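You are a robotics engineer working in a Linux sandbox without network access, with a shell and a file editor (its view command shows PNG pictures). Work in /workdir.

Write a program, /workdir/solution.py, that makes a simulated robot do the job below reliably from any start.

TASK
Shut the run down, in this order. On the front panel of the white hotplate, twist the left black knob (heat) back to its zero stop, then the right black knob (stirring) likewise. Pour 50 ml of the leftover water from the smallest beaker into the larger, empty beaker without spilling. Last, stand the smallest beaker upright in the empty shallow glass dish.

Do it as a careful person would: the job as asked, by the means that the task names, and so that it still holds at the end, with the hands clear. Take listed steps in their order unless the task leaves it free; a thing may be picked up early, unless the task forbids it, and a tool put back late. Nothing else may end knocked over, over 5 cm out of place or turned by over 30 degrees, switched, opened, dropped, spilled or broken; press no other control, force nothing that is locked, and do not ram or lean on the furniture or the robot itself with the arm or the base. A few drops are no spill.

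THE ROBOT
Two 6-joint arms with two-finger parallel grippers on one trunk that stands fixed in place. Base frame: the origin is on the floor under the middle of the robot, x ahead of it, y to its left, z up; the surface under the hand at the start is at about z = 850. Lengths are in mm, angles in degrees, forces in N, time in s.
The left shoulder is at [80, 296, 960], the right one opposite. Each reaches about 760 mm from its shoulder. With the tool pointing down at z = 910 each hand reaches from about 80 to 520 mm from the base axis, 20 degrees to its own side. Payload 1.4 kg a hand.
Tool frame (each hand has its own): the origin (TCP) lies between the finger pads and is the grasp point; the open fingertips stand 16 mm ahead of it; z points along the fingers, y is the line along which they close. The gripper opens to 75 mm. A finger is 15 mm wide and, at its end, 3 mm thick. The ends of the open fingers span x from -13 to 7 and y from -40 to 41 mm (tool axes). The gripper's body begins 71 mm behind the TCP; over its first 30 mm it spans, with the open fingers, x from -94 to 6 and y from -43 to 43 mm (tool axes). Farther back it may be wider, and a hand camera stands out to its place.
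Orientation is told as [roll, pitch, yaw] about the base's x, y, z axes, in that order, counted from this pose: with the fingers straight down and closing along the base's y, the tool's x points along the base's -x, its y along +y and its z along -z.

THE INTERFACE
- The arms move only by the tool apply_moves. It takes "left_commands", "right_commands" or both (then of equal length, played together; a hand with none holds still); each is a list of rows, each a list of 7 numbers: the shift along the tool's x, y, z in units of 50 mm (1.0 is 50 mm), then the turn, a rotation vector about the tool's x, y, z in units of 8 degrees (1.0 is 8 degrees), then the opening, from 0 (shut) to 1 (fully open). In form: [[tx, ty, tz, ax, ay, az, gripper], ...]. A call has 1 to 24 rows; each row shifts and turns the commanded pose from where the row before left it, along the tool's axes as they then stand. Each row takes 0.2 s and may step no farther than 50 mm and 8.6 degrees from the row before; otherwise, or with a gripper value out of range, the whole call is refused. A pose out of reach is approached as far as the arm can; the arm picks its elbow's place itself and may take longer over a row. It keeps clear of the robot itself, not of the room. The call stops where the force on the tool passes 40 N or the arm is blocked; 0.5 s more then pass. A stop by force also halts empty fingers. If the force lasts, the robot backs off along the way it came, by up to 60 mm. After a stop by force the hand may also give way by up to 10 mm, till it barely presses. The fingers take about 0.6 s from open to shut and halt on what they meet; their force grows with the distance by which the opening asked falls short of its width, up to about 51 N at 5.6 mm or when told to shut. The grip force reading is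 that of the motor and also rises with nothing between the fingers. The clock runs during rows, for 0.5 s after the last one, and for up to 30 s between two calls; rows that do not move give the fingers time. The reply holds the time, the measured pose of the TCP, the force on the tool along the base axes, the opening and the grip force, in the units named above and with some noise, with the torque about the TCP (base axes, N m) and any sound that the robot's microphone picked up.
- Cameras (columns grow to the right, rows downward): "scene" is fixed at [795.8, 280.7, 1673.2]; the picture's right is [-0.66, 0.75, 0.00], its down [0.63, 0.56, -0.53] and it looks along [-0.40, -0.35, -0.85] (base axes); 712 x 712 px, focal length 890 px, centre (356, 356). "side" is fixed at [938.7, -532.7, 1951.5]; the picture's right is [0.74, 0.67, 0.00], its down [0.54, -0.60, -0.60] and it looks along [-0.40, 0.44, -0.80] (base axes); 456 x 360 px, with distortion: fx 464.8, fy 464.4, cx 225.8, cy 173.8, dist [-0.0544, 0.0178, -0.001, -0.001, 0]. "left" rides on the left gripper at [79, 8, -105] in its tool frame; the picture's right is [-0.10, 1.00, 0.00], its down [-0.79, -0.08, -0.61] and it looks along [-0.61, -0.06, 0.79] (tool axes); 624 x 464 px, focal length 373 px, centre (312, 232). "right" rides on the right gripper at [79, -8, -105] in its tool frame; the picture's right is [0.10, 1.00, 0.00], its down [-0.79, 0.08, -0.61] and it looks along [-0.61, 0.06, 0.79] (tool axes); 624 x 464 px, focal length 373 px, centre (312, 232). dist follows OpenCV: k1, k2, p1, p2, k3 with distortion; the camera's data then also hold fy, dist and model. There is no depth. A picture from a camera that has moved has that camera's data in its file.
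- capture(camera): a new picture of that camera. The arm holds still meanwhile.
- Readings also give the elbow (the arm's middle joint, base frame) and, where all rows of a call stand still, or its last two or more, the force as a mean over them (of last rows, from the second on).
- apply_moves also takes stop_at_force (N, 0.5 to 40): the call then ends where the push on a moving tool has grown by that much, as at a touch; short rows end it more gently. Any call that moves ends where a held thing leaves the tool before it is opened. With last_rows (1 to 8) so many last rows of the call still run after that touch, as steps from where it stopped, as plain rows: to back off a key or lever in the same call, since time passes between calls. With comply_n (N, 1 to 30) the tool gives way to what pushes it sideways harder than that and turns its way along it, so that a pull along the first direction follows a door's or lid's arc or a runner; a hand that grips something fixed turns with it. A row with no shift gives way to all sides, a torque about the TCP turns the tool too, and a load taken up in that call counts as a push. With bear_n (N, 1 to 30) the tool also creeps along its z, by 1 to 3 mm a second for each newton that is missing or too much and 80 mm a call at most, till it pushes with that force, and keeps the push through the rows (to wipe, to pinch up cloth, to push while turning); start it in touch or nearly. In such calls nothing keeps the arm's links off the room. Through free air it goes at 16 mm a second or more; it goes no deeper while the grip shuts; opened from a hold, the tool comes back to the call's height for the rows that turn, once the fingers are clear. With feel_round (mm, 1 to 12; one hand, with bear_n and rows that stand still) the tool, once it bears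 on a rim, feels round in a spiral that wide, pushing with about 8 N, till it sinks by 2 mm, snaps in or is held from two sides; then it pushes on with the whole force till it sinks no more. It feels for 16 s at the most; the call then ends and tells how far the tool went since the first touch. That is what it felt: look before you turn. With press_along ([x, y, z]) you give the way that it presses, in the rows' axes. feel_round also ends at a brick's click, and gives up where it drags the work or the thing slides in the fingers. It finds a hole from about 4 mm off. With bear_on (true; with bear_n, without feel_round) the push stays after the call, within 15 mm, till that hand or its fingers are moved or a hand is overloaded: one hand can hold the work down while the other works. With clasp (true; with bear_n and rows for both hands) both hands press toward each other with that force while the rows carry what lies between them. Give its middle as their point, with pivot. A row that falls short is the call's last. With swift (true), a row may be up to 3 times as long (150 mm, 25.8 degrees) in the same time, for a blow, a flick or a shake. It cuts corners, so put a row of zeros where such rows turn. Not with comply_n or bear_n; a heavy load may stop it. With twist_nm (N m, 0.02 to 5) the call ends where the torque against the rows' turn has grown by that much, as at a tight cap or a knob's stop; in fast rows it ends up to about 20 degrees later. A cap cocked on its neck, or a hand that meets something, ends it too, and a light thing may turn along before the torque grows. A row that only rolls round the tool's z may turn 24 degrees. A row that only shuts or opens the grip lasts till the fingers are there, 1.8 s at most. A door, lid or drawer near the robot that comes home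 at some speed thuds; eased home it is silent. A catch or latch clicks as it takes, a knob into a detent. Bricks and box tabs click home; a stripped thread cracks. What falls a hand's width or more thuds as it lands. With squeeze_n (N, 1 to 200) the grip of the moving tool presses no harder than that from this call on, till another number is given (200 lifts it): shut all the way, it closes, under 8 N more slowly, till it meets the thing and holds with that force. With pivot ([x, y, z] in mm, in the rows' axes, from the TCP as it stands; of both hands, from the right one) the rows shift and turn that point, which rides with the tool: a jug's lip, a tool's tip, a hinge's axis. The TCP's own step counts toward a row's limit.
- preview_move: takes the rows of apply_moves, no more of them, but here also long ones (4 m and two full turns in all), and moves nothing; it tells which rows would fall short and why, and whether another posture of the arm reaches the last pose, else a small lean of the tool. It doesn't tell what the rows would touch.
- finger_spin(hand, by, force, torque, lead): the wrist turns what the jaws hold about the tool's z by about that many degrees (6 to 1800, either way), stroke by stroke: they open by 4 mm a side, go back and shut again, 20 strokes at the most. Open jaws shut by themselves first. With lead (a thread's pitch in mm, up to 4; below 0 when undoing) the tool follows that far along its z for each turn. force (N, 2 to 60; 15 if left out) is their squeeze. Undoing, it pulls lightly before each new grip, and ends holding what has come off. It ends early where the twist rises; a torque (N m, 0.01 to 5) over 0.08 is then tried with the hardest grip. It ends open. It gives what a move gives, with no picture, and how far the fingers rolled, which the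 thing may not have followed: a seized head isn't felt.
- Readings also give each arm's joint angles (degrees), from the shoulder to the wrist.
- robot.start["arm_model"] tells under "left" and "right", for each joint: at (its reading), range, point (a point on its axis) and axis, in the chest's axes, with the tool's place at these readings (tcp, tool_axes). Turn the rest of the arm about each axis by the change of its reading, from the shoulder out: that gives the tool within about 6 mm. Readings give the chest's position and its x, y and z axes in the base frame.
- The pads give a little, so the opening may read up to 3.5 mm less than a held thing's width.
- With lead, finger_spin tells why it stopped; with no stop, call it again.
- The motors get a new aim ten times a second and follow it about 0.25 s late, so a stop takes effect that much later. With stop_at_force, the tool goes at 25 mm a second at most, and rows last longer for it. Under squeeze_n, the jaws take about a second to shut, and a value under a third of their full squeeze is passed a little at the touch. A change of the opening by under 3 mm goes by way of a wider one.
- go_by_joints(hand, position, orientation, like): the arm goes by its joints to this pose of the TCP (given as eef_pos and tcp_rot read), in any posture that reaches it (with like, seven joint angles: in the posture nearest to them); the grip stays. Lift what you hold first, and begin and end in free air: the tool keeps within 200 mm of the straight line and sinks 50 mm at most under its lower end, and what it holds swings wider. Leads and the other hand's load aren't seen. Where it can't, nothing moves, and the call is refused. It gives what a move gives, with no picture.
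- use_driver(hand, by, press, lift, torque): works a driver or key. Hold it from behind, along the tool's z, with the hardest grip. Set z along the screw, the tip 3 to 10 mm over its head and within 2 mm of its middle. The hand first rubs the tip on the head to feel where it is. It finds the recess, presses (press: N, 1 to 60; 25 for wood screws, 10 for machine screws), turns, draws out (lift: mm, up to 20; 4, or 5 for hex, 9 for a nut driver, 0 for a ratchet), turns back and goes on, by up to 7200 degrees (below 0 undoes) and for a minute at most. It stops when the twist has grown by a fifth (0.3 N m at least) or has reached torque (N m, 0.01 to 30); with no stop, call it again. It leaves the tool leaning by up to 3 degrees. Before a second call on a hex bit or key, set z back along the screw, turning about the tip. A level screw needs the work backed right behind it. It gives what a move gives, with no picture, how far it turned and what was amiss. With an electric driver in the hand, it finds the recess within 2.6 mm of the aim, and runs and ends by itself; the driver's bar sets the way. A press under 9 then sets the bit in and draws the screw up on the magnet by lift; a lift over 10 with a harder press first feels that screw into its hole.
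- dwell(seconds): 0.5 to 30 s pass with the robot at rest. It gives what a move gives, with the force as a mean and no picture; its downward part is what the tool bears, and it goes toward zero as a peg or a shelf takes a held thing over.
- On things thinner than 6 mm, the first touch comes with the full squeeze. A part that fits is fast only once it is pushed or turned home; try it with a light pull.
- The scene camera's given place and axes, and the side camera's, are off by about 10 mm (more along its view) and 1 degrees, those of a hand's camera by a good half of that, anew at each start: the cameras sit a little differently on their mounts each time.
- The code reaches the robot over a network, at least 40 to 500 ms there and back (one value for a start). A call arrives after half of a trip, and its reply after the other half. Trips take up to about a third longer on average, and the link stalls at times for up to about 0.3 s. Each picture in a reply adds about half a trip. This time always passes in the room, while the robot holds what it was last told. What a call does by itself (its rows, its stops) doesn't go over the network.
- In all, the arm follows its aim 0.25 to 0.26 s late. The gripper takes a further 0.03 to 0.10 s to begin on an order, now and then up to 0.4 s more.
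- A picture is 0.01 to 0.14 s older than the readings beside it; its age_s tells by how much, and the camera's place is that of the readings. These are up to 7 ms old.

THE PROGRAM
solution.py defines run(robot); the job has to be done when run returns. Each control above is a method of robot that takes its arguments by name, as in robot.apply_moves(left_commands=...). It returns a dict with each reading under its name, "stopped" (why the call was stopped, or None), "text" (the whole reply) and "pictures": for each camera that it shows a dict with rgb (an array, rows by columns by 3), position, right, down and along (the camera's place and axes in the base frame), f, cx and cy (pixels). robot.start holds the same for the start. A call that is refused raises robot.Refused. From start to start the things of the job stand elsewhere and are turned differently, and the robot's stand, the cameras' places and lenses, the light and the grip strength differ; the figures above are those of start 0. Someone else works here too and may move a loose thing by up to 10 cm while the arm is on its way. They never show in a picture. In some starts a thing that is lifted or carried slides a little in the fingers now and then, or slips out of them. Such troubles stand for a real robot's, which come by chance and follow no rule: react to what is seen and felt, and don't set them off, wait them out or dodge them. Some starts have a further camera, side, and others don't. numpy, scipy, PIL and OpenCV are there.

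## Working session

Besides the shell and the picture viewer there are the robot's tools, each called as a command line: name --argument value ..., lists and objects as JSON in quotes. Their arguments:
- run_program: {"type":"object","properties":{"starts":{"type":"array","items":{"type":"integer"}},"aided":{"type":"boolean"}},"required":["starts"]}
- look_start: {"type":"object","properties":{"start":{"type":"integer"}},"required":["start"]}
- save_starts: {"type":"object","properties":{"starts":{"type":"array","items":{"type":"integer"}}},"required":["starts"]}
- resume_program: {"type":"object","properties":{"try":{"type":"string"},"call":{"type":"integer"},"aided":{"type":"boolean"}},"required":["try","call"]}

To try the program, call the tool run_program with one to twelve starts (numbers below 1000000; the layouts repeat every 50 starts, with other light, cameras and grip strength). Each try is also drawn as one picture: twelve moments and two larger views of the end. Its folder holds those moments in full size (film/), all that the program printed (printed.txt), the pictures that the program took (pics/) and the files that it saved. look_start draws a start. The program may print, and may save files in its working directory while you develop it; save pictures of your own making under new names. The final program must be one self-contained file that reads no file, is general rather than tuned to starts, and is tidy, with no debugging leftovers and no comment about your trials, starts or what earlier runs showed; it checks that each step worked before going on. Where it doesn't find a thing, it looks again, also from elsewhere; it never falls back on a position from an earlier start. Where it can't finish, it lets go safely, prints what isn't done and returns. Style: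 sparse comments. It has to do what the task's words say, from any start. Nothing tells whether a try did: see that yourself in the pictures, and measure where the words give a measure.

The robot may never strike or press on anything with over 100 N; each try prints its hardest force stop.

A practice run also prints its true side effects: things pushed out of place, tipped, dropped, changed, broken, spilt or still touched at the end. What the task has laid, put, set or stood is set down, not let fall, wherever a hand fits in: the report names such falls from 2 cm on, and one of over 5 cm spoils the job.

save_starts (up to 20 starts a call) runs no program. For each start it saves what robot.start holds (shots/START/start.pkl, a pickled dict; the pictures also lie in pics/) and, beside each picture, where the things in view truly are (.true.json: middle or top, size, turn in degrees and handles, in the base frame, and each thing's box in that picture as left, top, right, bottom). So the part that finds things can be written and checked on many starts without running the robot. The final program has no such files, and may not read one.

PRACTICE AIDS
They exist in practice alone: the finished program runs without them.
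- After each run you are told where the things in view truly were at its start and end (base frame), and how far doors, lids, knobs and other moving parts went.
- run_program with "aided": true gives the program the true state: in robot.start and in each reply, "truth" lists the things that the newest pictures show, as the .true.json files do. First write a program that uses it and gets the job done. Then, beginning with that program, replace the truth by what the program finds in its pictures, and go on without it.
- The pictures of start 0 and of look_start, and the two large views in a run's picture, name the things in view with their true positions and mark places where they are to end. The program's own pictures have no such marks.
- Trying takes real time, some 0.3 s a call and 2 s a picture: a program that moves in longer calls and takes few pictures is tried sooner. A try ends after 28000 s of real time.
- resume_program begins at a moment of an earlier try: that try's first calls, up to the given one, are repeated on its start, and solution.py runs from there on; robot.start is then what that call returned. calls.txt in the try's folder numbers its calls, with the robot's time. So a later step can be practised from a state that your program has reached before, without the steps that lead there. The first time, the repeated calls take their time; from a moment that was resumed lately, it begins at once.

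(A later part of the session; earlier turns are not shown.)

```bash
cd /workdir && cat src/c_hand.py src/e_room.py
```

```text
OPEN = 75.
# Slices of a finger: tool z, least tool x, thickness. The greatest x is 6 throughout.
FINGER = np.array([[16.4, -3, 2.7], [8, -11, 4], [0.4, -18, 5.2], [-13, -30, 7.5], [-27, -42, 13], [-42, -55, 20],
                   [-57, -69, 26], [-71, -81, 27]])
FINGER_OUTER_EDGE = np.array([[5.8, 2.7, 14.3], [5.9, 7.5, -13.2], [6.3, 25.7, -57.2]])
FINGER_INNER_EDGE = np.array([[-2.7, 0.1, 16.4], [-17.6, 0.1, 0.4], [-41.7, 1.7, -26.8]])
PALM = mesh(np.linspace(-94, 6, 5), np.linspace(-50, 50, 5), [-71, -101])
JOINT_FRICTION = np.array([0.18, 0.42, 0.38, 0.33, 0.3, 0.25])
JOINT_SAG = np.array([0, 1.3, 1.0, 5.5, 5.5, 5.5])    # degrees per N m


def finger_slices(width, side):
    return [mesh(np.linspace(x, 6, 2 + int(-x / 16)), side * (width / 2 + np.array([0, s])), [z]) for z, x, s in FINGER]


def finger_outline(width):
    """Points on the fingers' edges as the camera sees them, their tangents, and the side on which the air is."""
    s = np.linspace(0.08, 0.92, 12)[:, None]
    parts = [((a + (b - a) * s + Y * width / 2) * [1, side, 1], unit(b - a) * [1, side, 1] + 0 * s, side * out + 0 * s)
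             for side in (1, -1) for edge, out in ((FINGER_OUTER_EDGE, 1), (FINGER_INNER_EDGE, -1))
             for a, b in zip(edge, edge[1:])]
    return [np.concatenate(column) for column in zip(*parts)]


class Hand:
    """One arm: its true pose from readings and pictures, and moves that make up for its soft joints."""

    def __init__(self, robot, name, lattice):
        start = robot.start
        self.robot, self.name, self.lattice = robot, name, lattice
        self.kin = Kinematics(start['arm_model'][name], np.array(start['chest position']))
        self.side = np.sign(self.kin.foot[1])
        self.error = np.zeros(9)    # six joint offsets and a shift of the base
        self.cov = np.diag(np.array([0.6, 0.6, 0.7, 2.5, 2.2, 2.5, 5, 5, 5]) ** 2)
        self.bias, self.way = np.zeros(6), np.zeros(6)
        self.grip, self.weight, self.held = 1., 0., None
        self.read(start)
        self.sent, self.goal = self.reading, self.q
        view, (p, R) = View(start['pictures'][name]), self.reading
        self.mount = self.given_mount = R.T @ (view.C - p), R.T @ view.M

    def read(self, reply):
        R = Rot.from_euler('xyz', reply[self.name + '_tcp_rot'], degrees=True).as_matrix() @ DOWN_POSE
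        self.reading = np.array(reply[self.name + '_eef_pos'], float), R
        self.q = self.kin.solve(*self.reading)[0]
        self.width = reply[self.name + '_width']
        self.force = np.array(reply[self.name + '_force'])

    @property
    def pose(self):
        p, R = self.kin.forward(self.q + self.error[:6])[:2]
        return p + self.error[6:], R

    @property
    def camera(self):
        p, R = self.pose
        return p + R @ self.mount[0], R @ self.mount[1]

    def solve(self, p, R):
        """Readings that give these true poses, their margin to the limits, and the places of the joints."""
        q, margin, joints = self.kin.solve(p - self.error[6:], R)
        q = q - self.error[:6]
        spare = np.minimum(q - self.kin.range[:, 0], self.kin.range[:, 1] - q).min(-1)
        return q, np.minimum(margin, spare), joints + self.error[6:]

    def sag(self, q):
        p, _, axes, points = self.kin.forward(q)
        return JOINT_SAG * np.sum(axes * np.cross(p - points, UP), -1) * self.weight / 1000

    def send(self, poses, **options):
        """Play commanded poses as rows. False if the arm was stopped or fell short."""
        for first in range(0, len(poses), 24):
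            rows = []
            for p, R in poses[first:first + 24]:
                p0, R0 = self.sent
                rows.append(np.r_[R0.T @ (p - p0) / 50, rotvec(R0.T @ R) / 8, self.grip].tolist())
                self.sent = p, R
            reply = self.robot.apply_moves(**{self.name + '_commands': rows}, **options)
            self.read(reply)
            if reply['stopped'] or 'out of reach' in reply['text']:
                self.sent, self.goal = self.reading, self.q
                return False
        return True

    def follow(self, P, R, learn=0.4, **options):
        """Go through true poses, one a row, leading each joint by its friction and sag."""
        poses, last, anchor = [], self.sent, self.q
        for q in self.solve(P, R)[0]:
            moving = abs(q - anchor) > 0.08
            self.way = np.where(moving, np.sign(q - anchor), self.way)
            anchor = np.where(moving, q, anchor)
            command = q + self.bias + self.sag(q) + JOINT_FRICTION * self.way
            pose = self.kin.forward(np.clip(command, self.kin.range[:, 0] + 0.7, self.kin.range[:, 1] - 0.7))[:2]
            parts = 1 + int(max(norm(pose[0] - last[0]) / 45, norm(rotvec(last[1].T @ pose[1])) / 8))
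            poses += zip(*between(last, pose, np.arange(1, parts + 1) / parts))
            last, self.goal = pose, q
        arrived = self.send(poses, **options)
        if arrived:
            self.bias = np.clip(self.bias + learn * (self.goal - self.q), -2.5, 2.5)
        return arrived

    def glide(self, P, R, speed=150., rate=30., **options):
        """Go along a path of true poses with a soft start and end."""
        p0, R0 = self.pose
        P, R = np.r_[[p0], P], np.r_[[R0], R]
        turns = rotvec(R[1:] @ R[:-1].transpose(0, 2, 1))
        swing = abs(np.diff(self.solve(P, R)[0], axis=0)).max(1)
        cost = np.max([norm(np.diff(P, axis=0)) / speed, norm(turns) / rate, swing / (1.5 * rate)], 0) + 1e-6
        clock = np.r_[0, np.cumsum(cost)]
        pace = np.ones(int(clock[-1] / 0.2) + 3)
        pace = np.minimum(pace, np.minimum(np.cumsum(pace), np.cumsum(pace)[::-1]) / 3)
        at = np.interp(np.cumsum(pace) / pace.sum() * clock[-1], clock, np.arange(len(P)))
        i = np.minimum(at.astype(int), len(turns) - 1)
        s = (at - i)[:, None]
        return self.follow(P[i] + (P[i + 1] - P[i]) * s, spin(turns[i] * s) @ R[i], **options)

    def line(self, p, R, **options):
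        return self.glide(*between(self.pose, (p, R), np.linspace(0, 1, 9)[1:]), **options)

    def settle(self, p, R, within=2., tries=2):
        for _ in range(tries):
            now = self.pose
            if norm(now[0] - p) < within and norm(rotvec(now[1].T @ R)) < 0.6 * within:
                break
            if not self.follow(np.array([p] * 2), np.array([R] * 2), learn=0.5):
                return False
        return True

    def jaws(self, width, squeeze=200):
        self.grip = width / OPEN
        self.send([self.sent] * (3 if width else 6), squeeze_n=squeeze)

    def capture(self):
        view = View(self.robot.capture(camera=self.name)['pictures'][self.name])
        view.width = self.width
        return view

    def look(self):
        """Take a picture, and correct the pose by the holes in it."""
        view = self.capture()
        view.C, view.M = self.mount
        view.in_hand = copy.deepcopy(view)
        view.hide(PALM)
        for side in (1, -1):
            slices = finger_slices(self.width, side)
            for a, b in zip(slices, slices[1:]):
                view.hide(np.r_[a, b])
        if self.held:
            view.hide(self.held.wall())
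        view.C, view.M = self.camera
        self.loosen(1)
        fit = view.fit_lattice()
        view.sure = fit is not None and self.correct(*fit)
        (view.C, view.M), view.tool = self.camera, self.pose
        return view

    def loosen(self, amount):
        self.cov += np.diag((amount * np.array([0.1, 0.12, 0.12, 0.2, 0.2, 0.2, 0.4, 0.4, 0.4])) ** 2)

    def correct(self, C, M, cov):
        """Kalman step. Tilt and height go first, as they tell which lattice cell the camera is over."""
        _, _, axes, points = self.kin.forward(self.q + self.error[:6])
        C0, M0 = self.camera
        H = np.zeros((6, 9))
        H[:3, :6] = np.radians(axes.T)
        H[3:, :6] = np.radians(np.cross(axes, C0 - self.error[6:] - points).T)
        H[3:, 6:] = np.eye(3)
        S = H @ self.cov @ H.T + cov + np.diag([0.001 ** 2] * 3 + [0.3 ** 2] * 3)
        miss = np.r_[np.radians(rotvec(M @ M0.T)), C - C0]
        known = [0, 1, 2, 5]
        expected = S[3:5, known] @ np.linalg.solve(S[np.ix_(known, known)], miss[known])
        origin = self.lattice.get('origin', expected - miss[3:5])
        miss[3:5] = expected - off_lattice(miss[3:5] + origin - expected)
        if miss @ np.linalg.solve(S, miss) > 60:
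            self.loosen(3)
            return False
        self.lattice['origin'] = origin
        gain = self.cov @ H.T @ np.linalg.inv(S)
        self.error = self.error + gain @ miss
        self.cov = self.cov - gain @ S @ gain.T
        return True

    def find_mount(self, views):
        """Fit the camera's true place on the hand to the outline of the dark fingers in these pictures."""
        def camera(x):
            return self.given_mount[0] + x[:3], spin(x[3:]) @ self.given_mount[1]

        def outline(view, x):
            P, T, out = finger_outline(view.width)
            uv = view.project(P, camera(x))
            normal = unit(view.project(P + T, camera(x)) - uv)[:, ::-1] * [1, -1]
            return uv, normal * np.sign(normal[:, :1]) * out

        shifts = mesh(span(14, 1.), span(14, 1.), span(32, 2.)) @ self.given_mount[1].T
        score = 0
        for view in views:
            P, _, out = finger_outline(view.width)
            slope = cv2.Sobel(blur(view.log, 2), cv2.CV_32F, 1, 0)
            score += np.clip(sample(slope, view.project(P - shifts[:, None], self.given_mount)), -0.5, 0.5) @ out[:, 0]
        x, share = fit_outline(views, outline, np.r_[shifts[np.argmax(score)], 0, 0, 0], [20, 20, 20, 0.4, 0.4, 0.4])
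        self.mount = camera(x)
        self.mount_fit = share  # dbg
        return share > 0.5


def solid(*outside):
    """Signed distance to a body, from the distances to the outside of its faces."""
    outside = np.stack(np.broadcast_arrays(*outside), -1)
    return norm(np.maximum(outside, 0)) + np.minimum(outside.max(-1), 0)


def hand_body(width, held):
    """Balls (centres in the tool frame, radii) that stand for the hand and what it holds."""
    parts = [(np.concatenate(finger_slices(width, 1) + finger_slices(width, -1)), 1), (PALM, 4),
             (mesh([-44], [0], [-125, -160]), 36), (mesh([88], [0], [-117]), 24),
             (np.linspace([0, 0, -138], [70, 0, -122], 4), 10)]
    if held:
        parts.append((held.wall(), 1))
    return np.concatenate([p for p, _ in parts]), np.concatenate([np.full(len(p), r) for p, r in parts])


class Room:
    """Where things stand, and ways for a hand between them."""

    def __init__(self, hands):
        self.hands, self.spot, self.panel = hands, {}, None

    def gap(self, points, skip=()):
        height = points[..., 2] - TABLE
        gaps = [np.full(height.shape, 1e3)]
        for glass, spot in self.spot.items():
            if glass not in skip:
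                gaps.append(solid(norm(points[..., :2] - spot) - glass.rim - 2, height - glass.height - 1))
        if self.panel:
            ahead, left, up = np.moveaxis((points - self.panel.origin) @ turn(UP, self.panel.heading), -1, 0)
            gaps.append(solid(40 - ahead, abs(left) - 80))    # the cell and its tubes
            gaps.append(solid(95 - ahead, up + 5))    # the racks
            gaps.append(solid(200 - left, -330 - ahead))    # the hoses by the wall
            if Panel not in skip:
                off_panel = (points - self.panel.origin) @ self.panel.axes[:, 2]
                gaps.append(solid(-27 - ahead, abs(left) - 77, off_panel - KNOB_HEIGHT * (abs(left) < 45)))
        return np.min(gaps, 0)

    def floor(self, glass, spot):
        """The height over the table at which the glass stands at this spot."""
        return 4. if glass is SMALL and DISH in self.spot and norm(spot - self.spot[DISH]) < 30 else 0.

    def space(self, spots, *skip):
        """Free radius round these spots on the table."""
        return self.gap(np.c_[spots, np.full(len(spots), TABLE + 10)], skip)

    def clearance(self, hand, P, R, width=None, held=None, skip=()):
        """Least gap round hand and arm at these poses, and the margin to the limits of the reach."""
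        centres, radii = hand_body(hand.width if width is None else width, held)
        _, margin, joints = hand.solve(P, R)
        arm = np.array([[0.6, 0.4, 0], [0.3, 0.7, 0], [0, 1, 0], [0, 0, 1]]) @ joints
        points, radii = np.concatenate([place(P, R, centres), arm], -2), np.r_[radii, 35, 35, 42, 42]
        gap = (np.minimum(self.gap(points, skip), points[..., 2] - TABLE + 12) - radii).min(-1)
        for other in self.hands:
            if other is not hand and other not in skip:
                balls = np.r_[other.solve(*other.pose)[2], place(*other.pose, np.array([[-30, 0, -60], [60, 0, -120]]))]
                for ball, radius in zip(balls, (60, 55, 55, 85, 50)):
                    gap = np.minimum(gap, (norm(points - ball) - radii).min(-1) - radius)
        return gap, margin

    def route(self, hand, p, R, skip=()):
        """Poses from where the hand is to (p, R): the straight way, lifted or drawn back where that is needed."""
        start = hand.pose
        count = int(max(norm(p - start[0]) / 20, norm(rotvec(R @ start[1].T)) / 6)) + 3
        shape = count, 12, 5
        cells = mesh(*map(np.arange, shape))

        def poses(cells):
            P, turned = between(start, (p, R), cells[:, 0] / (count - 1))
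            return P + cells[:, 1:2] * 17 * UP + cells[:, 2:] * 35 * unit((hand.kin.foot - P) * [1, 1, 0]), turned

        P, turned = poses(cells)
        gap, margin = self.clearance(hand, P, turned, held=hand.held, skip=skip)
        ends = [0, np.ravel_multi_index((count - 1, 0, 0), shape)]
        free = (gap > min(6, gap[ends].min() - 1)) & (margin > min(1.5, margin[ends].min() - 0.5))
        toll = 1 + 40 * np.maximum(1 - gap / 25, 0) ** 2 + 10 * np.maximum(1 - margin / 6, 0) ** 2
        if hand.held:
            toll += (P[:, 2] - TABLE) / 60
        beside = (cells[:, None] + mesh(*[[-1, 0, 1]] * 3)).astype(int)
        a, k = np.nonzero(((beside >= 0) & (beside < shape)).all(-1) & free[:, None])
        b = np.ravel_multi_index(beside[a, k].T, shape)
        a, b = a[free[b]], b[free[b]]
        length = norm(P[a] - P[b]) + 5 * abs(cells[a, 0] - cells[b, 0])
        graph = coo_matrix((length * (toll[a] + toll[b]) + 1e-3, (a, b)), shape=(len(cells),) * 2)
        before = dijkstra(graph.tocsr(), indices=0, return_predecessors=True)[1]
        path = ends[1:]
        while path[-1] > 0:
            path.append(before[path[-1]])
        if path[-1] < 0:
            raise Trouble(f'the {hand.name} hand has no free way')
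        path = cells[path[::-1]]
        path[1:-1] = (path[:-2] + 2 * path[1:-1] + path[2:]) / 4
        return poses(path[1:])
```

```bash
cd /workdir && cat src/d_sight.py
```

```text
class Glass:
    """A round vessel: the radii of its wall, rim and base as they show in a picture, its height and its rim's depth."""

    def __init__(self, name, wall, rim, base, height, bead):
        self.name, self.wall, self.rim, self.base, self.height, self.bead = name, wall, rim, base, height, bead

    def outline(self, foot, axes, eye, grown=0.):
        """Points and tangents of each part as seen from the eye: near and far rim, near base, and tall sides."""
        local = ((eye - foot)[..., None, :] @ axes) * [1, 1, 0]
        near, side = unit(local), np.cross(UP, unit(local))
        steps = np.arange(18)[:, None]
        angle = np.radians(steps * 10 - 85)
        out, along = near * np.cos(angle) + side * np.sin(angle), side * np.cos(angle) - near * np.sin(angle)
        top = UP * (self.height - self.bead * (steps % 2) + grown / 2)
        parts = [(sign * out * (self.rim + grown) + top, along) for sign in (1, -1)]
        parts.append((out * (self.base + grown) + UP * (1.9 - grown / 2), along))
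        if self.height > self.wall:
            share = np.minimum(self.wall / norm(local), 0.99)[..., None]
            for sign in (1, -1):
                edge = (near * share + sign * side * np.sqrt(1 - share ** 2)) * (self.wall + grown)
                parts.append((edge + UP * self.height * (0.06 + steps * 0.047), UP + 0 * out))
        P, T = (np.concatenate(column, -2) for column in zip(*parts))
        return place(foot, axes, P), T @ np.swapaxes(axes, -1, -2)

    def evidence(self, view, sigma, foot, axes, grown=0.):
        """For each part, how well the picture's edges follow it and how much of it is in view."""
        found = agreement(view, edge_field(view, sigma), *self.outline(foot, axes, view.C, grown))
        return np.reshape(found, (2, len(foot), -1, 18)).mean(-1)


SMALL = Glass('small beaker', 24.6, 28.2, 23.6, 71., 2.)
LARGE = Glass('larger beaker', 33.6, 37.3, 32., 96., 2.6)
DISH = Glass('dish', 43.4, 43.4, 43., 13.8, 0.)
GLASSES = LARGE, SMALL, DISH


def edge_field(view, sigma):
    """Direction of the edges as a doubled angle, of length near 1 where they stand out of the grain."""
    if sigma not in view.fields:
        smooth = blur(np.sqrt(view.gray + 4), 0.8)
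        gx, gy = cv2.Scharr(smooth, -1, 1, 0), cv2.Scharr(smooth, -1, 0, 1)
        xx, xy, yy = (blur(a, sigma) for a in (gx * gx, gx * gy, gy * gy))
        strength = xx + yy + 4 * np.percentile((xx + yy)[view.free > 0], 25)
        view.fields[sigma] = np.dstack([(yy - xx) / strength, -2 * xy / strength, 1 + 0 * xy]) * view.free[..., None]
    return view.fields[sigma]


def agreement(view, field, P, T):
    """How well the picture's edges run along the tangents T at the points P, and whether these are in view."""
    uv = view.project(P)
    u, v = np.moveaxis(unit(view.project(P + T) - uv), -1, 0)
    found = sample(field, uv)
    return found[..., 0] * (u * u - v * v) + found[..., 1] * 2 * u * v, found[..., 2]


def verdict(fit, known):
    """Agreement over the parts, in which a part that is missing weighs the most."""
    share = np.clip(fit / (known + 0.1), -0.1, 1)
    return (np.sum(np.sqrt(share + 0.1) * known, -1) / (known.sum(-1) + 0.1)) ** 2 - 0.1


def glass_score(views, glass, spots, sigma, grown=0., floor=0.):
    """Agreement with the glass standing at each of the spots, and the number of whole views behind it."""
    feet = np.c_[spots, np.full(len(spots), TABLE + floor)]
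    total = np.zeros((2, len(feet), 5 if glass.height > glass.wall else 3))
    for view in views:
        near = np.flatnonzero((abs(view.project(feet + UP * glass.height / 2) - view.centre) < view.centre + 60).all(1))
        for first in range(0, len(near), 3000):
            part = near[first:first + 3000]
            total[:, part] += glass.evidence(view, sigma, feet[part], np.eye(3), grown)
    return verdict(*total), total[1].mean(-1)


def match_glass(views, glass, spots, floor=0., least=0.):
    """The best place for the glass near these spots, how far it stands out of its surroundings, and how much is seen."""
    def scores(spots, sigma, grown=0.):
        score, seen = glass_score(views, glass, spots, sigma, grown, floor)
        return np.where(seen >= least, score, -0.1), seen

    def contrast(spots, sigma):
        score, seen = scores(spots, sigma)
        return score - np.maximum(scores(spots, sigma, 8.)[0], 0), score, seen

    spots = spots[np.argsort(-scores(spots, 1.8)[0])[:600]]
    spots = spots[np.argmax(contrast(spots, 1.8)[0])] + mesh(span(4, 0.5), span(4, 0.5))
    fit, score, seen = contrast(spots, 1.)
    best = np.argmax(score)
    return spots[best], fit[best], seen[best]


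BORE, FLOOR = 23., 2.    # the small beaker's inner radius and the height of its floor
ML_PER_MM = np.pi * BORE ** 2 / 1000


def brim_volume(tilt):
    """What the small beaker holds at this tilt."""
    x = np.linspace(-1, 1, 101)
    depth = np.maximum(SMALL.height - FLOOR - BORE * (1 - x) * np.tan(np.radians(np.minimum(tilt, 89)))[..., None], 0)
    return ML_PER_MM * np.average(depth, -1, np.sqrt(1 - x * x))


def brim_tilt(volume):
    return np.interp(-volume, -brim_volume(np.arange(89.)), np.arange(89.))


class Hold:
    """The small beaker in the fingers: the tool's dip that has it upright, and its foot from the TCP when it is."""

    def __init__(self, dip, foot=(3, 0, -40)):
        self.dip, self.offset = dip, np.array(foot, float)
        self.axes = np.swapaxes(aim(0, dip), -1, -2)
        self.foot = (self.axes @ self.offset[..., None])[..., 0]

    def wall(self):
        rings = toward(np.arange(0, 360, 30.))[:, None] * 27 + np.linspace(0, SMALL.height, 5)[:, None] * UP
        return place(self.foot, self.axes, rings.reshape(-1, 3))

    def tool(self, foot, axes):
        """Tool poses that give the beaker this foot and these axes."""
        R = axes @ self.axes.T
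        return foot - R @ self.foot, R

    def vary(self, view, sigma, *steps):
        """The best fit to the picture among these changes of dip and foot."""
        tries = np.r_[self.dip, self.offset] + mesh(*steps)
        holds = Hold(tries[:, 0], tries[:, 1:])
        score = verdict(*SMALL.evidence(view, sigma, holds.foot, holds.axes))
        best = tries[np.argmax(score)]
        return Hold(best[0], best[1:]), score.max()

    def refit(self, view):
        """The hold that the picture shows, and how much better than the old one it fits."""
        fine = span(3, 0.5), span(1, 0.5), span(1.5, 0.3)
        same, fit = self.vary(view, 1., [0], *fine)
        slid = self.vary(view, 1.8, span(4, 2.), span(4, 2.), [0], np.arange(-21, 4, 1.5))[0]
        slid, better = slid.vary(view, 1., span(2, 0.5), *fine)
        note('refit', same, fit, slid, better)
        return (slid, better) if better > fit + 0.1 else (same, fit)

    def level_scores(self, view, levels):
        """Agreement with the edge of the water's surface at each of these heights over the beaker's foot."""
        angle = np.arange(-70, 71, 5.) + 180
        up = self.axes.T @ view.tool[1][2]
        P, T = (ring - UP * (ring @ up / up[2])[:, None] for ring in (toward(angle) * SMALL.base, toward(angle + 90)))
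        P = place(self.foot, self.axes, P + levels[:, None, None] * UP)
        return agreement(view.in_hand, edge_field(view.in_hand, 1.), P, T @ self.axes.T)[0].mean(1)


KNOB_HEIGHT = 19.
KNOB_SIDE = {'heat': 23., 'stirring': -23.}
KNOB_ZERO = 140.    # the pointer's angle at the stop, anticlockwise from straight up


def rectangle(low, high, half):
    """Points round a rectangle on the panel, and the way outward at each."""
    long, short = mesh([low, high], np.linspace(2 - half, half - 2, 12), [0]), mesh(np.arange(low + 2, high, 3.), [-half, half], [0])
    return np.r_[long, short], np.r_[np.repeat([-X, X], 12, 0), np.sign(short) * Y]


class Panel:
    """The hotplate's sloping panel. Its origin lies between the knobs; its axes are up the slope, left and outward."""
    HEIGHT, SLOPE = TABLE + 65, 35.
    BORDER, WINDOW = rectangle(-18.6, 36.9, 46.8), rectangle(17., 29.8, 32.9)

    def __init__(self, origin, heading):
        self.origin, self.heading = origin, heading
        self.axes = turn(UP, heading) @ turn(Y, -self.SLOPE)

    def pixels(self, view, points):
        return view.project(place(self.origin, self.axes, points))

    def likeness(self, view, width):
        """For many panels at once, how well the picture shows them dark on white and with a red display window."""
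        rgb = blur(view.rgb.astype(np.float32), 0.8)
        red = np.clip(5 * (rgb[..., 0] - rgb[..., 1:].max(-1)) / (rgb[..., 0] + 30) - 0.4, 0, 1)
        near = sample(red, self.pixels(view, mesh([23], span(24, 12.), [0]))).mean(1) > 0.3
        panels, score = Panel(self.origin[near], self.heading[near]), np.zeros(len(near))
        for (points, out), layer in ((self.BORDER, -1.5 * blur(view.log, 0.8)), (self.WINDOW, red)):
            layers = np.dstack([layer, view.free])
            for w in (width / 3, width):
                inner, outer = (sample(layers, panels.pixels(view, points + s * out)) for s in (-w, w))
                score[near] += (np.clip((inner - outer)[..., 0], -0.2, 1) * inner[..., 1] * outer[..., 1]).mean(1) / 4
        return score

    def search(self, views, doubt, *stages):
        """The panel near this one, or None. Each stage gives an edge width and the changes of x, y, z and heading."""
        best = np.r_[self.origin, self.heading]
        for width, *changes in stages:
            tries = best + mesh(*changes)
            score = sum(Panel(tries[:, :3], tries[:, 3]).likeness(view, width) for view in views)
            best = tries[np.argmax(score - doubt * norm(tries[:, :3] - self.origin) ** 2)]
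        Panel.last_score = score.max()  # dbg
        return Panel(best[:3], best[3]) if score.max() > 0.25 else None

    @classmethod
    def anywhere(cls, views):
        return cls(np.array([650, 130, cls.HEIGHT]), 0.).search(
            views, 0, (4., span(200, 4.), span(270, 4.), [0], span(24, 12.)), (2., span(6, 1.), span(4, 1.), [0], span(8, 1.)))

    def nearby(self, view):
        return self.search([view], 5e-4, (2.4, *[span(12, 1.5)] * 3, [0]), (1.2, *[span(2, 0.5)] * 3, span(2, 0.5)))

    def read_knob(self, view, knob):
        """Degrees by which the knob stands off its zero stop, or None if its pointer does not show."""
        tries = mesh(np.arange(-150, 170, 2.), span(3.6, 0.3), span(2, 1.))
        along, across = toward(tries[:, :1]), toward(tries[:, :1] + 90)
        middle = [0, KNOB_SIDE[knob], KNOB_HEIGHT] + along * (5.5 + tries[:, 2:, None]) + across * tries[:, 1:2, None]
        line, layers = middle + along * span(3, 0.5)[:, None], np.dstack([view.log, view.free])
        band = [sample(layers, self.pixels(view, line + across * s)) for s in (-0.5, 0.5, -1.5, 1.5)]
        ridge = (np.minimum(band[0], band[1]) - np.maximum(band[2], band[3]))[..., 0] * band[0][..., 1]
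        score = (ridge.mean(1) + np.percentile(ridge, 20, axis=1)) / 2 * (1 - 0.008 * norm(tries[:, 1:]) ** 2)
        Panel.last_ridge = score.max()  # dbg
        return KNOB_ZERO - tries[np.argmax(score), 0] if score.max() > 0.24 else None
```

```bash
cd /workdir && cat src/f_job.py src/g_knob.py
```

```text
SURVEY = {'left': [((340, 80, 1060), -12, 62), ((330, 210, 1060), -3, 62), ((430, 150, 1030), -5, 70), ((400, 0, 1040), -32, 66)],
          'right': [((330, -270, 1060), 8, 62), ((350, -100, 1060), 15, 62), ((440, -220, 1030), 10, 70), ((400, -20, 1040), 32, 66)]}
PARK = {'left': (np.array([320., 220, 1065]), aim(-10, 36)), 'right': (np.array([320., -300, 1065]), aim(10, 36))}
BENCH = mesh(np.arange(290, 770, 3.5), np.arange(-420, 400, 3.5))
SURE = 0.3    # least contrast of a glass that is taken as found


class Bench:
    """Moves the hands about and keeps track of where things are."""

    def __init__(self, robot):
        lattice = {}
        self.hands = [Hand(robot, name, lattice) for name in ('left', 'right')]
        self.room = Room(self.hands)
        self.lost = True

    def check(self, hand, arrived):
        if hand.held and hand.width < 45:
            hand.held, hand.weight, self.lost = None, 0., True
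            raise Again('the beaker slipped out of the fingers')
        if not arrived:
            self.lost = True
            raise Again(f'the {hand.name} arm was stopped on its way')

    def travel(self, hand, p, R, skip=()):
        pace = dict(speed=100, rate=25) if hand.held else {}
        self.check(hand, hand.glide(*self.room.route(hand, p, R, skip), **pace))

    def creep(self, hand, p, R, speed=50):
        self.check(hand, hand.line(p, R, speed=speed, rate=20) and hand.settle(p, R))

    def park(self, hand):
        p, R = PARK[hand.name]
        if norm(hand.pose[0] - p) > 30:
            self.travel(hand, p, aim(-10 * hand.side, hand.held.dip) if hand.held else R)

    def make_way(self, hand):
        for other in self.hands:
            if other is not hand:
                self.park(other)

    def draw_back(self):
        """Lift the hands over the glass and open those that are empty."""
        for hand in self.hands:
            p, R = hand.pose
            if p[2] < TABLE + 130:
                hand.line(p * [1, 1, 0] + UP * (TABLE + 140), R, speed=80)
            if not hand.held and hand.width < OPEN - 5:
                hand.jaws(OPEN)

    def prepare(self):
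        """Lift the hands off the table and find where their cameras sit."""
        for hand in self.hands:
            p, R = hand.pose
            hand.line(p * [1, 1, 0] + UP * (TABLE + 135), R)
            views = []
            for heading in (0, -12, -24):
                p, R = PARK[hand.name]
                hand.line(p, turn(UP, heading * hand.side) @ R)
                for width in (30, OPEN):
                    hand.jaws(width)
                    views.append(hand.capture())
                if hand.find_mount(views):
                    break
            else:
                raise Trouble(f'the {hand.name} camera does not show the fingers')

    def open_spots(self, glass, spots):
        return spots[self.room.space(spots, *([LARGE] if glass is LARGE else [SMALL, DISH])) > 20]

    def survey(self):
        """Find the hotplate and all the glass on the table, from more places if need be."""
        room, views = self.room, {hand: [] for hand in self.hands[::-1] if not hand.held}
        wanted = GLASSES if len(views) == 2 else (LARGE, DISH)
        for first in (0, 2):
            for hand in views:
                self.make_way(hand)
                for p, heading, dip in SURVEY[hand.name][first:first + 2]:
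                    self.travel(hand, np.array(p, float), aim(heading, dip))
                    views[hand] += [view for view in [hand.look()] if view.sure]
            if not room.panel:
                self.align(views)
            everything = sum(views.values(), [])
            room.panel = Panel.anywhere(everything) or room.panel
            before, room.spot = room.spot, {}
            for glass in wanted:
                spot, contrast, seen = match_glass(everything, glass, self.open_spots(glass, BENCH), least=0.8)
                note('survey', glass, spot, contrast, seen)
                if contrast > SURE:
                    room.spot[glass] = spot
            self.lost = not room.panel or len(room.spot) < len(wanted)
            room.spot = {**before, **room.spot}
            if not self.lost:
                return
        raise Trouble('not everything could be found')

    def align(self, views):
        """Shift the left hand's frame by whole holes until both hands see the glass in the same places."""
        left, right = self.hands
        for glass in (SMALL, LARGE, DISH):
            (a, fit_a, _), (b, fit_b, _) = (match_glass(views[hand], glass, BENCH, least=0.8) for hand in (right, left))
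            note('align', glass, a - b, round(fit_a, 2), round(fit_b, 2))
            if min(fit_a, fit_b) > SURE and norm(a - b) < 40 and norm(off_lattice(a - b)) < 6:
                shift = np.r_[a - b + off_lattice(a - b), 0]
                left.error[6:] += shift
                for view in views[left]:
                    view.C = view.C + shift
                return

    def see(self, hand, target=None):
        """Look, update the hold and the target's place, and start over if any glass has been moved."""
        view, room = hand.look(), self.room
        if hand.held:
            hold, fit = hand.held.refit(view.in_hand)
            note('hold', hold, fit, hand, view)
            hand.held = hold if fit > 0.4 else hand.held
        for glass, spot in room.spot.items():
            found, contrast, seen = match_glass([view], glass, spot + mesh(span(6, 2.), span(6, 2.)), room.floor(glass, spot))
            note('track', glass, found, contrast, seen, glass is target)
            if contrast > 0.2 and seen > 0.2:
                room.spot[glass] = found if glass is target else spot
            elif glass is target or (seen > 0.7 and contrast < 0.12):
                around = self.open_spots(glass, spot + mesh(span(120, 2.5), span(120, 2.5)))
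                found, contrast, seen = match_glass([view], glass, around, least=0.6)
                note('search', glass, found, contrast, seen)
                if contrast > 0.35:
                    room.spot[glass] = found
                    raise Again(f'the {glass.name} has been moved')
                if glass is target:
                    self.lost = True
                    raise Again(f'the {glass.name} does not show where it was')
        return view


class Knobs:
    """Turns the hotplate's knobs to their stops, with a grip so light that it slips there."""

    def __init__(self, bench):
        self.bench, self.room = bench, bench.room

    @staticmethod
    def poses(panel, knob, lean, rolls, out=0.):
        """Tool poses with the fingertips beside the knob, leaning off its axis toward the camera's side."""
        R = panel.axes @ DOWN_POSE @ turn(UP, rolls) @ turn(Y, -lean)
        height = 3.5 + 8.5 * np.sin(np.radians(lean)) + 8.4 * np.cos(np.radians(lean)) + out
        return panel.origin + panel.axes @ [0, KNOB_SIDE[knob], height] - R @ [-2.5, 0, 8], R

    def plan(self, knob, angle):
        """Hand, lean, first roll and length of a stroke toward this angle that is free and in reach."""
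        rolls, options = span(110, 5.), []
        for hand in self.bench.hands:
            for lean in np.arange(0, 41, 5.):
                gap, margin = np.min([self.room.clearance(hand, *self.poses(self.room.panel, knob, lean, rolls, out), 40,
                                                          skip=[Panel]) for out in (0, 30)], 0)
                merit = np.minimum(gap, 22) + np.minimum(margin, 14) - 0.3 * lean - 0.06 * abs(rolls)
                merit[(gap < 7) | (margin < 3)] = -np.inf
                for strokes in range(1, 6):
                    steps = int(np.ceil(angle / strokes / 5))
                    options += [(merit[i - steps:i + 1].min() - 7 * strokes, hand, lean, rolls[i], angle / strokes)
                                for i in range(steps, len(rolls))]
        merit, *stroke = max(options, key=lambda option: option[0])
        if merit == -np.inf:
            raise Trouble(f'the {knob} knob is out of reach')
        return stroke

    def read(self, knob):
        """The knob's angle off its stop, as seen from in front of the panel."""
        bench, room = self.bench, self.room
        hand = bench.hands[0]
        bench.make_way(hand)
        for off, back, up in ((0, 110, 80), (-25, 110, 100), (10, 80, 110)):
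            heading = room.panel.heading + off
            bench.travel(hand, room.panel.origin - toward(heading) * back + UP * up, aim(heading, 56), skip=[Panel])
            view = bench.see(hand)
            panel = room.panel.nearby(view)
            note('panel', panel)
            if not panel:
                bench.lost = True
                raise Again('the hotplate does not show where it was')
            room.panel = panel
            angle = panel.read_knob(view, knob)
            note('knob', knob, angle)
            if angle is not None:
                return angle
        raise Trouble(f'the pointer of the {knob} knob does not show')

    def stroke(self, knob, hand, lean, roll, length):
        """Grip the knob, turn it toward zero and let go. False if it was not held."""
        bench, panel = self.bench, self.room.panel
        bench.make_way(hand)
        bench.travel(hand, *self.poses(panel, knob, lean, roll, 30), skip=[Panel])
        hand.jaws(40)
        for out in (15, 0):
            found = self.room.panel.nearby(bench.see(hand))
            note('panel', found)
            if not found and out:
                raise Again('the panel does not show from close by')
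            panel = found or panel
            bench.creep(hand, *self.poses(panel, knob, lean, roll, out), speed=40)
        hand.jaws(0, 12)
        note('gripped', hand.width)
        rolls = roll - np.linspace(0, length, 25)[1:]
        turned = 16 < hand.width < 28 and hand.glide(*self.poses(panel, knob, lean, rolls), rate=25, learn=0)
        hand.jaws(40)
        p, R = hand.pose
        hand.line(p + panel.axes[:, 2] * 30, R, speed=50)
        hand.jaws(OPEN)
        return turned

    def zero(self, knob):
        angle = self.read(knob)
        for _ in range(9):
            hand, lean, roll, length = self.plan(knob, max(angle, 5) + 14)
            note('stroke', hand, lean, roll, length)
            past_stop = self.stroke(knob, hand, lean, roll, length) and length > angle + 6
            angle = self.read(knob)
            if past_stop and angle < 7:
                return
        raise Trouble(f'the {knob} knob does not go to its stop')
```

```bash
cd /workdir && cat src/h_beaker.py src/i_run.py; cat dev/hooks.py
```

```text
POUR, SHORT = 50., 3.5    # the amount, and the shortfall that is worth topping up
CARRY = 30.    # height of the beaker's foot when it is carried
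HOLDS = (Hold(41), 0), (Hold(36), 1), (Hold(47), 3), (Hold(55), 8), (Hold(30, (6, 0, -52)), 30)    # with drawbacks
STATIONS = (80, 60), (55, 0), (0, 0)    # back and up from the grasp


class Beaker:
    """Picks up the small beaker, pours from it and sets it down."""

    def __init__(self, bench):
        self.bench, self.room, self.hands = bench, bench.room, bench.hands
        self.at_first = self.water = None

    @staticmethod
    def stand_pose(hold, spot, heading, back=0., up=0.):
        return hold.tool(np.r_[spot, TABLE + up] - toward(heading) * back, turn(UP, heading))

    def merit(self, hand, P, R, width, held, skip):
        gap, margin = self.room.clearance(hand, P, R, width, held, skip)
        return np.where((gap > 7) & (margin > 3), np.minimum(gap, 30) + 2 * np.minimum(margin, 12), -np.inf)

    def plan_stand(self, hand, hold, spot, skip=(SMALL,)):
        """Merit and heading of the best way to take or leave the beaker at this spot."""
        turns = span(75, 5.)
        headings = bearing(spot - hand.kin.foot[:2]) + turns
        merit = np.min([self.merit(hand, *self.stand_pose(hold, spot, headings, *station), OPEN, None, skip)
                        for station in STATIONS + ((0, CARRY),)], 0) - 0.12 * abs(turns)
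        return merit.max(), headings[np.argmax(merit)]

    def pour_poses(self, hold, heading, way, tilts):
        """Poses that tilt the beaker toward heading + way, with its lip over the larger one before the water comes."""
        early = max(brim_tilt(self.water or 80) - 8, 5)
        tilt, late = np.radians(tilts), np.radians(np.maximum(tilts, early))
        lift = np.minimum(28 / np.tan(late) + 10 / np.sin(late), SMALL.height * np.cos(late) + 12)
        gap = np.interp(tilts, [0, early], [22, 10])
        short = np.where(tilts < early, np.maximum(38 + gap / np.cos(tilt) - lift * np.tan(tilt), 10), 10)
        out = toward(heading + way)
        lip = np.r_[self.room.spot[LARGE], TABLE + LARGE.height] - out * short[..., None] + UP * lift[..., None]
        tipped = turn(np.cross(UP, out), tilts)
        return hold.tool(lip - tipped @ (out * 27 + UP * SMALL.height), tipped @ turn(UP, heading))

    def plan_pour(self, hand, hold):
        """Merit, heading and way of the best pour."""
        tilts = np.linspace(0, brim_tilt(max((self.at_first or 70) - POUR, 0)) + 5, 7)
        options = []
        for way in (45, -45, 55, -55, 65, -65):
            for off in span(70, 10.):
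                heading = bearing(self.room.spot[LARGE] - hand.kin.foot[:2]) + off
                merit = self.merit(hand, *self.pour_poses(hold, heading, way, tilts), 54, hold, [SMALL, LARGE]).min()
                options.append((merit - 0.1 * abs(off + way / 2) - 0.8 * (abs(way) - 45), heading, way))
        return max(options)

    def holder(self):
        return next((hand for hand in self.hands if hand.held), None)

    def fetch(self, *uses):
        """Get the beaker into a hand that can put it to the first of these uses, by way of the other if need be."""
        for _ in range(3):
            hand = self.holder()
            if hand:
                self.bench.make_way(hand)
                if uses[0](hand, hand.held)[0] > -np.inf:
                    return hand
                self.put_aside(hand, self.hands[hand is self.hands[0]])
            options = []
            for hand in self.hands:
                self.bench.park(hand)
            for hand in self.hands:
                for hold, drawback in HOLDS:
                    merit, heading = self.plan_stand(hand, hold, self.room.spot[SMALL])
                    if merit > -np.inf:
                        later = [use(hand, hold)[0] for use in uses]
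                        merit += max(later[0], -10) + 0.6 * np.maximum(later[1:], 10).sum()
                        options.append((merit - drawback, hand, hold, heading))
            if not options:
                break
            note('pick', *max(options, key=lambda option: option[0]))
            self.pick(*max(options, key=lambda option: option[0])[1:])
        raise Trouble('the small beaker cannot be taken to where it is needed')

    def put_aside(self, hand, taker):
        """Stand the beaker on a free place where the taker can get it."""
        self.bench.make_way(hand)
        spots = mesh(np.arange(360, 600, 25.), span(250, 25.))
        options = [(-np.inf, None, None)]
        for spot, room in zip(spots, self.room.space(spots, SMALL) - 27):
            if room > 15:
                merit, heading = self.plan_stand(hand, hand.held, spot)
                if taker is not hand:
                    merit = min(merit, self.plan_stand(taker, Hold(41), spot, (SMALL, hand))[0])
                options.append((merit + 0.3 * min(room, 60) - norm(spot - hand.pose[0][:2]) / 50, spot, heading))
        merit, spot, heading = max(options, key=lambda option: option[0])
        note('relay', merit, spot, heading)
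        if merit == -np.inf:
            raise Trouble('there is no free place for the small beaker')
        self.bench.travel(hand, *self.stand_pose(hand.held, spot, heading, 0, CARRY))
        self.bench.see(hand)
        self.set_down(hand, spot, heading)

    def pick(self, hand, hold, heading):
        bench, room = self.bench, self.room
        bench.make_way(hand)
        for back, up in STATIONS:
            pose = self.stand_pose(hold, room.spot[SMALL], heading, back, up)
            (bench.travel if up else bench.creep)(hand, *pose)
            bench.see(hand, SMALL)
        pose = self.stand_pose(hold, room.spot[SMALL], heading)
        bench.check(hand, hand.settle(*pose, within=3))
        hand.jaws(0, 35)
        note('closed', hand.width)
        if not 48 < hand.width < 58:
            hand.jaws(OPEN)
            bench.lost = True
            raise Again('the fingers missed the beaker')
        spot = room.spot.pop(SMALL)
        p, R = hand.pose
        ahead = np.clip((spot - p[:2]) @ toward(heading)[:2], *(hold.offset[0] + np.array([-4, 4])))
        hand.held, hand.weight = Hold(np.degrees(np.arcsin(-R[2, 2])), (ahead, 0, TABLE - p[2])), 1.3
        hand.loosen(3)
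        bench.check(hand, hand.line(p + UP * CARRY, R, speed=40))
        bench.see(hand)

    def set_down(self, hand, spot, heading):
        bench = self.bench
        bench.creep(hand, *self.stand_pose(hand.held, spot, heading, 0, CARRY))
        p, R = self.stand_pose(hand.held, spot, heading, 0, self.room.floor(SMALL, spot))
        bench.check(hand, hand.line(p - 2 * UP, R, speed=20, learn=0))
        note('down', hand.pose[0] - p, hand.force)
        hand.held, hand.weight = None, 0.
        self.room.spot[SMALL] = spot
        hand.jaws(OPEN)
        hand.loosen(3)
        p, R = hand.pose
        for back, up in ((55, 20), STATIONS[0]):
            bench.check(hand, hand.line(p - toward(heading) * back + UP * up, R, speed=60))
        bench.see(hand, SMALL)

    def gauge(self, views, low, high):
        """The water in the held beaker, known to lie between low and high."""
        levels = np.arange(low, high, 0.25) / ML_PER_MM + FLOOR
        score = np.mean([hold.level_scores(view, levels) for view, hold in views], 0)
        note('level', levels, score)
        return (levels[np.argmax(score)] - FLOOR) * ML_PER_MM if score.max() > 0.35 else None

    def pour(self):
        bench = self.bench
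        if self.at_first and self.at_first - self.water > POUR - SHORT:
            return
        hand = self.fetch(self.plan_pour, self.plan_dish)
        _, heading, way = self.plan_pour(hand, hand.held)
        note('pour', hand, heading, way)
        views = []
        for back, up in ((70, 25), (0, 0)):
            p, R = (a[0] for a in self.pour_poses(hand.held, heading, way, np.zeros(1)))
            bench.travel(hand, p - toward(heading) * back + UP * up, R)
            hand.robot.dwell(seconds=1.5)
            views.append((bench.see(hand, LARGE), hand.held))
        if not self.at_first:
            self.at_first = self.water = self.gauge(views, POUR, 100)
        if not self.at_first:
            raise Again('the water level does not show')
        rest = self.at_first - POUR
        goal = brim_tilt(rest)
        for _ in range(3):
            before = self.water
            self.tip(hand, heading, way, goal)
            hand.robot.dwell(seconds=3)
            self.water = self.gauge([(bench.see(hand), hand.held)], rest - 2, before + 2) or self.water
            note('poured', self.at_first - self.water)
            if self.water < rest + SHORT:
                return
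            goal += min(brim_tilt(rest) - brim_tilt(self.water), 4)
        raise Trouble('the water does not run as it should')

    def tip(self, hand, heading, way, goal):
        """Tilt to the goal and back. The beaker then holds what fits under its brim at the steepest tilt."""
        bench, early = self.bench, brim_tilt(self.water) - 8

        def sweep(a, b, rate):
            arrived = hand.glide(*self.pour_poses(hand.held, heading, way, np.linspace(a, b, 20)), rate=rate)
            tilt = np.degrees(np.arccos((hand.pose[1] @ hand.held.axes)[2, 2]))
            self.water = min(self.water, brim_volume(tilt))
            note('tilt', b, tilt)
            bench.check(hand, arrived)

        sweep(0, early, 15)
        bench.see(hand)
        sweep(early, goal - 4, 4)
        hand.look()
        sweep(goal - 4, goal, 2)
        hand.robot.dwell(seconds=3)
        sweep(goal, 0, 15)

    def plan_dish(self, hand, hold):
        return self.plan_stand(hand, hold, self.room.spot[DISH], (SMALL, DISH))

    def stand_in_dish(self):
        bench, room = self.bench, self.room
        if self.holder() or not room.floor(SMALL, room.spot[SMALL]):
            hand = self.fetch(self.plan_dish)
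            heading = self.plan_dish(hand, hand.held)[1]
            for back, up in ((80, 60), (0, CARRY)):
                bench.travel(hand, *self.stand_pose(hand.held, room.spot[DISH], heading, back, up))
                bench.see(hand, DISH)
            self.set_down(hand, room.spot[DISH], heading)
        if not room.floor(SMALL, room.spot[SMALL]):
            raise Again('the small beaker is not in the dish')


def attempt(bench, step, *arguments):
    for _ in range(8):
        try:
            if bench.lost:
                bench.survey()
            return step(*arguments)
        except Again as change:
            print(f'Starting the step over: {change}.')
            bench.draw_back()
    raise Trouble('it had to start over too often')


def finish(bench, beaker):
    """Set down what is still held and take the hands out of the way."""
    bench.draw_back()
    hand = beaker.holder()
    if hand:
        beaker.put_aside(hand, hand)
    for hand in bench.hands:
        bench.park(hand)


def run(robot):
    bench = Bench(robot)
    knobs, beaker = Knobs(bench), Beaker(bench)
    steps = {'turn the heat to zero': (knobs.zero, 'heat'), 'turn the stirring to zero': (knobs.zero, 'stirring'),
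             'pour the water': (beaker.pour,), 'stand the beaker in the dish': (beaker.stand_in_dish,)}
    try:
        bench.prepare()
        for name in list(steps):
            bench.lost |= name == 'pour the water'
            attempt(bench, *steps[name])
            del steps[name]
        print(f'Done, with about {beaker.at_first - beaker.water:.0f} ml poured.')
    except (Trouble, robot.Refused) as trouble:
        print(f'Stopped: {trouble}. Not done: {", ".join(steps)}.')
    try:
        finish(bench, beaker)
    except (Trouble, Again, robot.Refused) as trouble:
        print(f'The hands could not be cleared: {trouble}.')


import pickle, traceback
LOG = []
np.set_printoptions(precision=1, suppress=True, linewidth=200)
TAG = ['']
OUT = open('trace.txt', 'w')
def P(*a): print(*a, file=OUT, flush=True)
_print = print
def print(*a, **k):
    _print(*a, **k)
    if 'file' not in k: _print(*a, file=OUT, flush=True)
_look, _capture, _send = Hand.look, Hand.capture, Hand.send
TRUTH = {}
NAMES = {SMALL: 'small beaker', LARGE: 'medium beaker', DISH: 'petri dish'}
class Spy:
    def __init__(self, robot):
        self._r = robot; self.start = robot.start; self.Refused = robot.Refused; self.n = 0; self.clock = 0
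        self.note(robot.start)
    def note(self, r):
        for t in r.get('truth') or []:
            old = TRUTH.get(t['name'])
            if old and t['name'] in ('medium beaker', 'petri dish', 'small beaker') and norm(np.subtract(old['centre'], t['centre'])) > 3 and (t['name'] != 'small beaker' or max(old['centre'][2], t['centre'][2]) < 888):
                P('  TRUTH MOVED', t['name'], old['centre'], t['centre'], 'call', self.n)
            TRUTH[t['name']] = t
        self.clock = r.get('clock', self.clock)
        self.last = r
        snd = [l for l in r['text'].split('\n') if 'sound' in l or 'heard' in l]
        if snd: P('  SOUND', self.n, snd)
        return r
    def __getattr__(self, k):
        f = getattr(self._r, k)
        def g(**kw):
            self.n += 1
            return self.note(f(**kw))
        return g
def capture(self):
    v = _capture(self)
    LOG.append(dict(tag=TAG[0], cam=self.name, pic=self.robot.last['pictures'][self.name], q=self.q, width=self.width, p=self.pose[0], truth=dict(TRUTH), call=self.robot.n, clock=self.robot.clock))
    v.index = len(LOG) - 1
    return v
def look(self):
    before = self.camera
    v = _look(self)
    LOG[v.index].update(C=v.C, M=v.M, tool=v.tool, sure=v.sure, free=np.packbits(v.free > 0.5), mount=self.mount, error=self.error.copy())
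    if self.held: LOG[v.index].update(held=(self.held.dip, self.held.offset), free_hand=np.packbits(v.in_hand.free > 0.5))
    P(f'[{v.index}] c{self.robot.n} t{self.robot.clock:.0f} look {self.name} sure {v.sure} score {getattr(v, "lattice_score", 0):.0f} jump', self.camera[0] - before[0], rotvec(self.camera[1] @ before[1].T), 'tcp', v.tool[0])
    return v
def send(self, poses, **kw):
    ok = _send(self, poses, **kw)
    if not ok: print('  STOP', self.name, self.robot.n, self.robot.last['stopped'], [l for l in self.robot.last['text'].split('\n') if 'reach' in l], self.pose[0], self.force)
    P(f'      c{self.robot.n} t{self.robot.clock:.1f} {self.name} rows {len(poses)} p', self.pose[0], 'qerr', np.round(self.goal - self.q, 1), 'bias', self.bias, 'F', self.force, 'w', self.width)
    return ok
Hand.look, Hand.capture, Hand.send = look, capture, send
def extra(robot, cam, tag=''):
    LOG.append(dict(tag=tag, cam=cam, pic=robot.capture(camera=cam)['pictures'][cam], truth=dict(TRUTH)))
def save(robot, **more):
    pickle.dump(dict(start=robot.start, log=LOG, **more), open('log.pkl', 'wb'))
def tr(name): return TRUTH.get(name, {})
def fmt(x):
    if isinstance(x, Hold): return f'Hold({x.dip:.1f},{x.offset})'
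    if isinstance(x, (float, np.floating)): return f'{x:.2f}'
    return getattr(x, 'name', x)
def note(kind, *a):
    if kind in ('survey', 'track', 'search'):
        g, spot, c, seen = a[:4]
        t = tr(NAMES[g]).get('centre')
        if seen > 0.05 or a[4:] == (True,): P(f'  {kind} {g.name} {spot} c {c:.2f} seen {seen:.2f}', '' if t is None else f'err {spot - t[:2]}', 'TARGET' if a[4:] == (True,) else '')
    elif kind == 'panel':
        p = a[0]; t = tr('heat knob').get('pivot')
        P('  panel', None if p is None else (p.origin, round(float(p.heading), 1), None if t is None else p.origin - t + [0, 23, 0]), round(Panel.last_score, 2))
    elif kind == 'knob':
        P('  knob', *map(fmt, a), f'ridge {Panel.last_ridge:.2f}', 'true', tr('heat knob').get('now'), tr('stirring speed knob').get('now'))
    elif kind == 'hold':
        hold, fit, hand, view = a; p, R = hand.pose; t = tr('small beaker')
        c = p + R @ (hold.foot + hold.axes[:, 2] * 35.5)
        LOG[view.index]['refit'] = hold.dip, hold.offset
        P('  hold', fmt(hold), fmt(fit), 'centre', c, 'tilt', fmt(np.degrees(np.arccos((R @ hold.axes)[2, 2]))), *(('err', c - t['centre'], 'true tilt', t.get('tilt')) if t else ()))
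    elif kind == 'level':
        lv, sc = a; pk = [i for i in range(len(sc)) if sc[i] == sc[max(i - 6, 0):i + 7].max()]
        P('  level', [(round(float((lv[i] - FLOOR) * ML_PER_MM), 1), round(float(sc[i]), 2)) for i in sorted(pk, key=lambda i: -sc[i])[:4]])
    else:
        P('  ' + kind, *map(fmt, a))
_run = run
def run(robot):
    robot = Spy(robot)
    try: main(robot)
    except Exception: print(traceback.format_exc())
    save(robot)
main = _run
```

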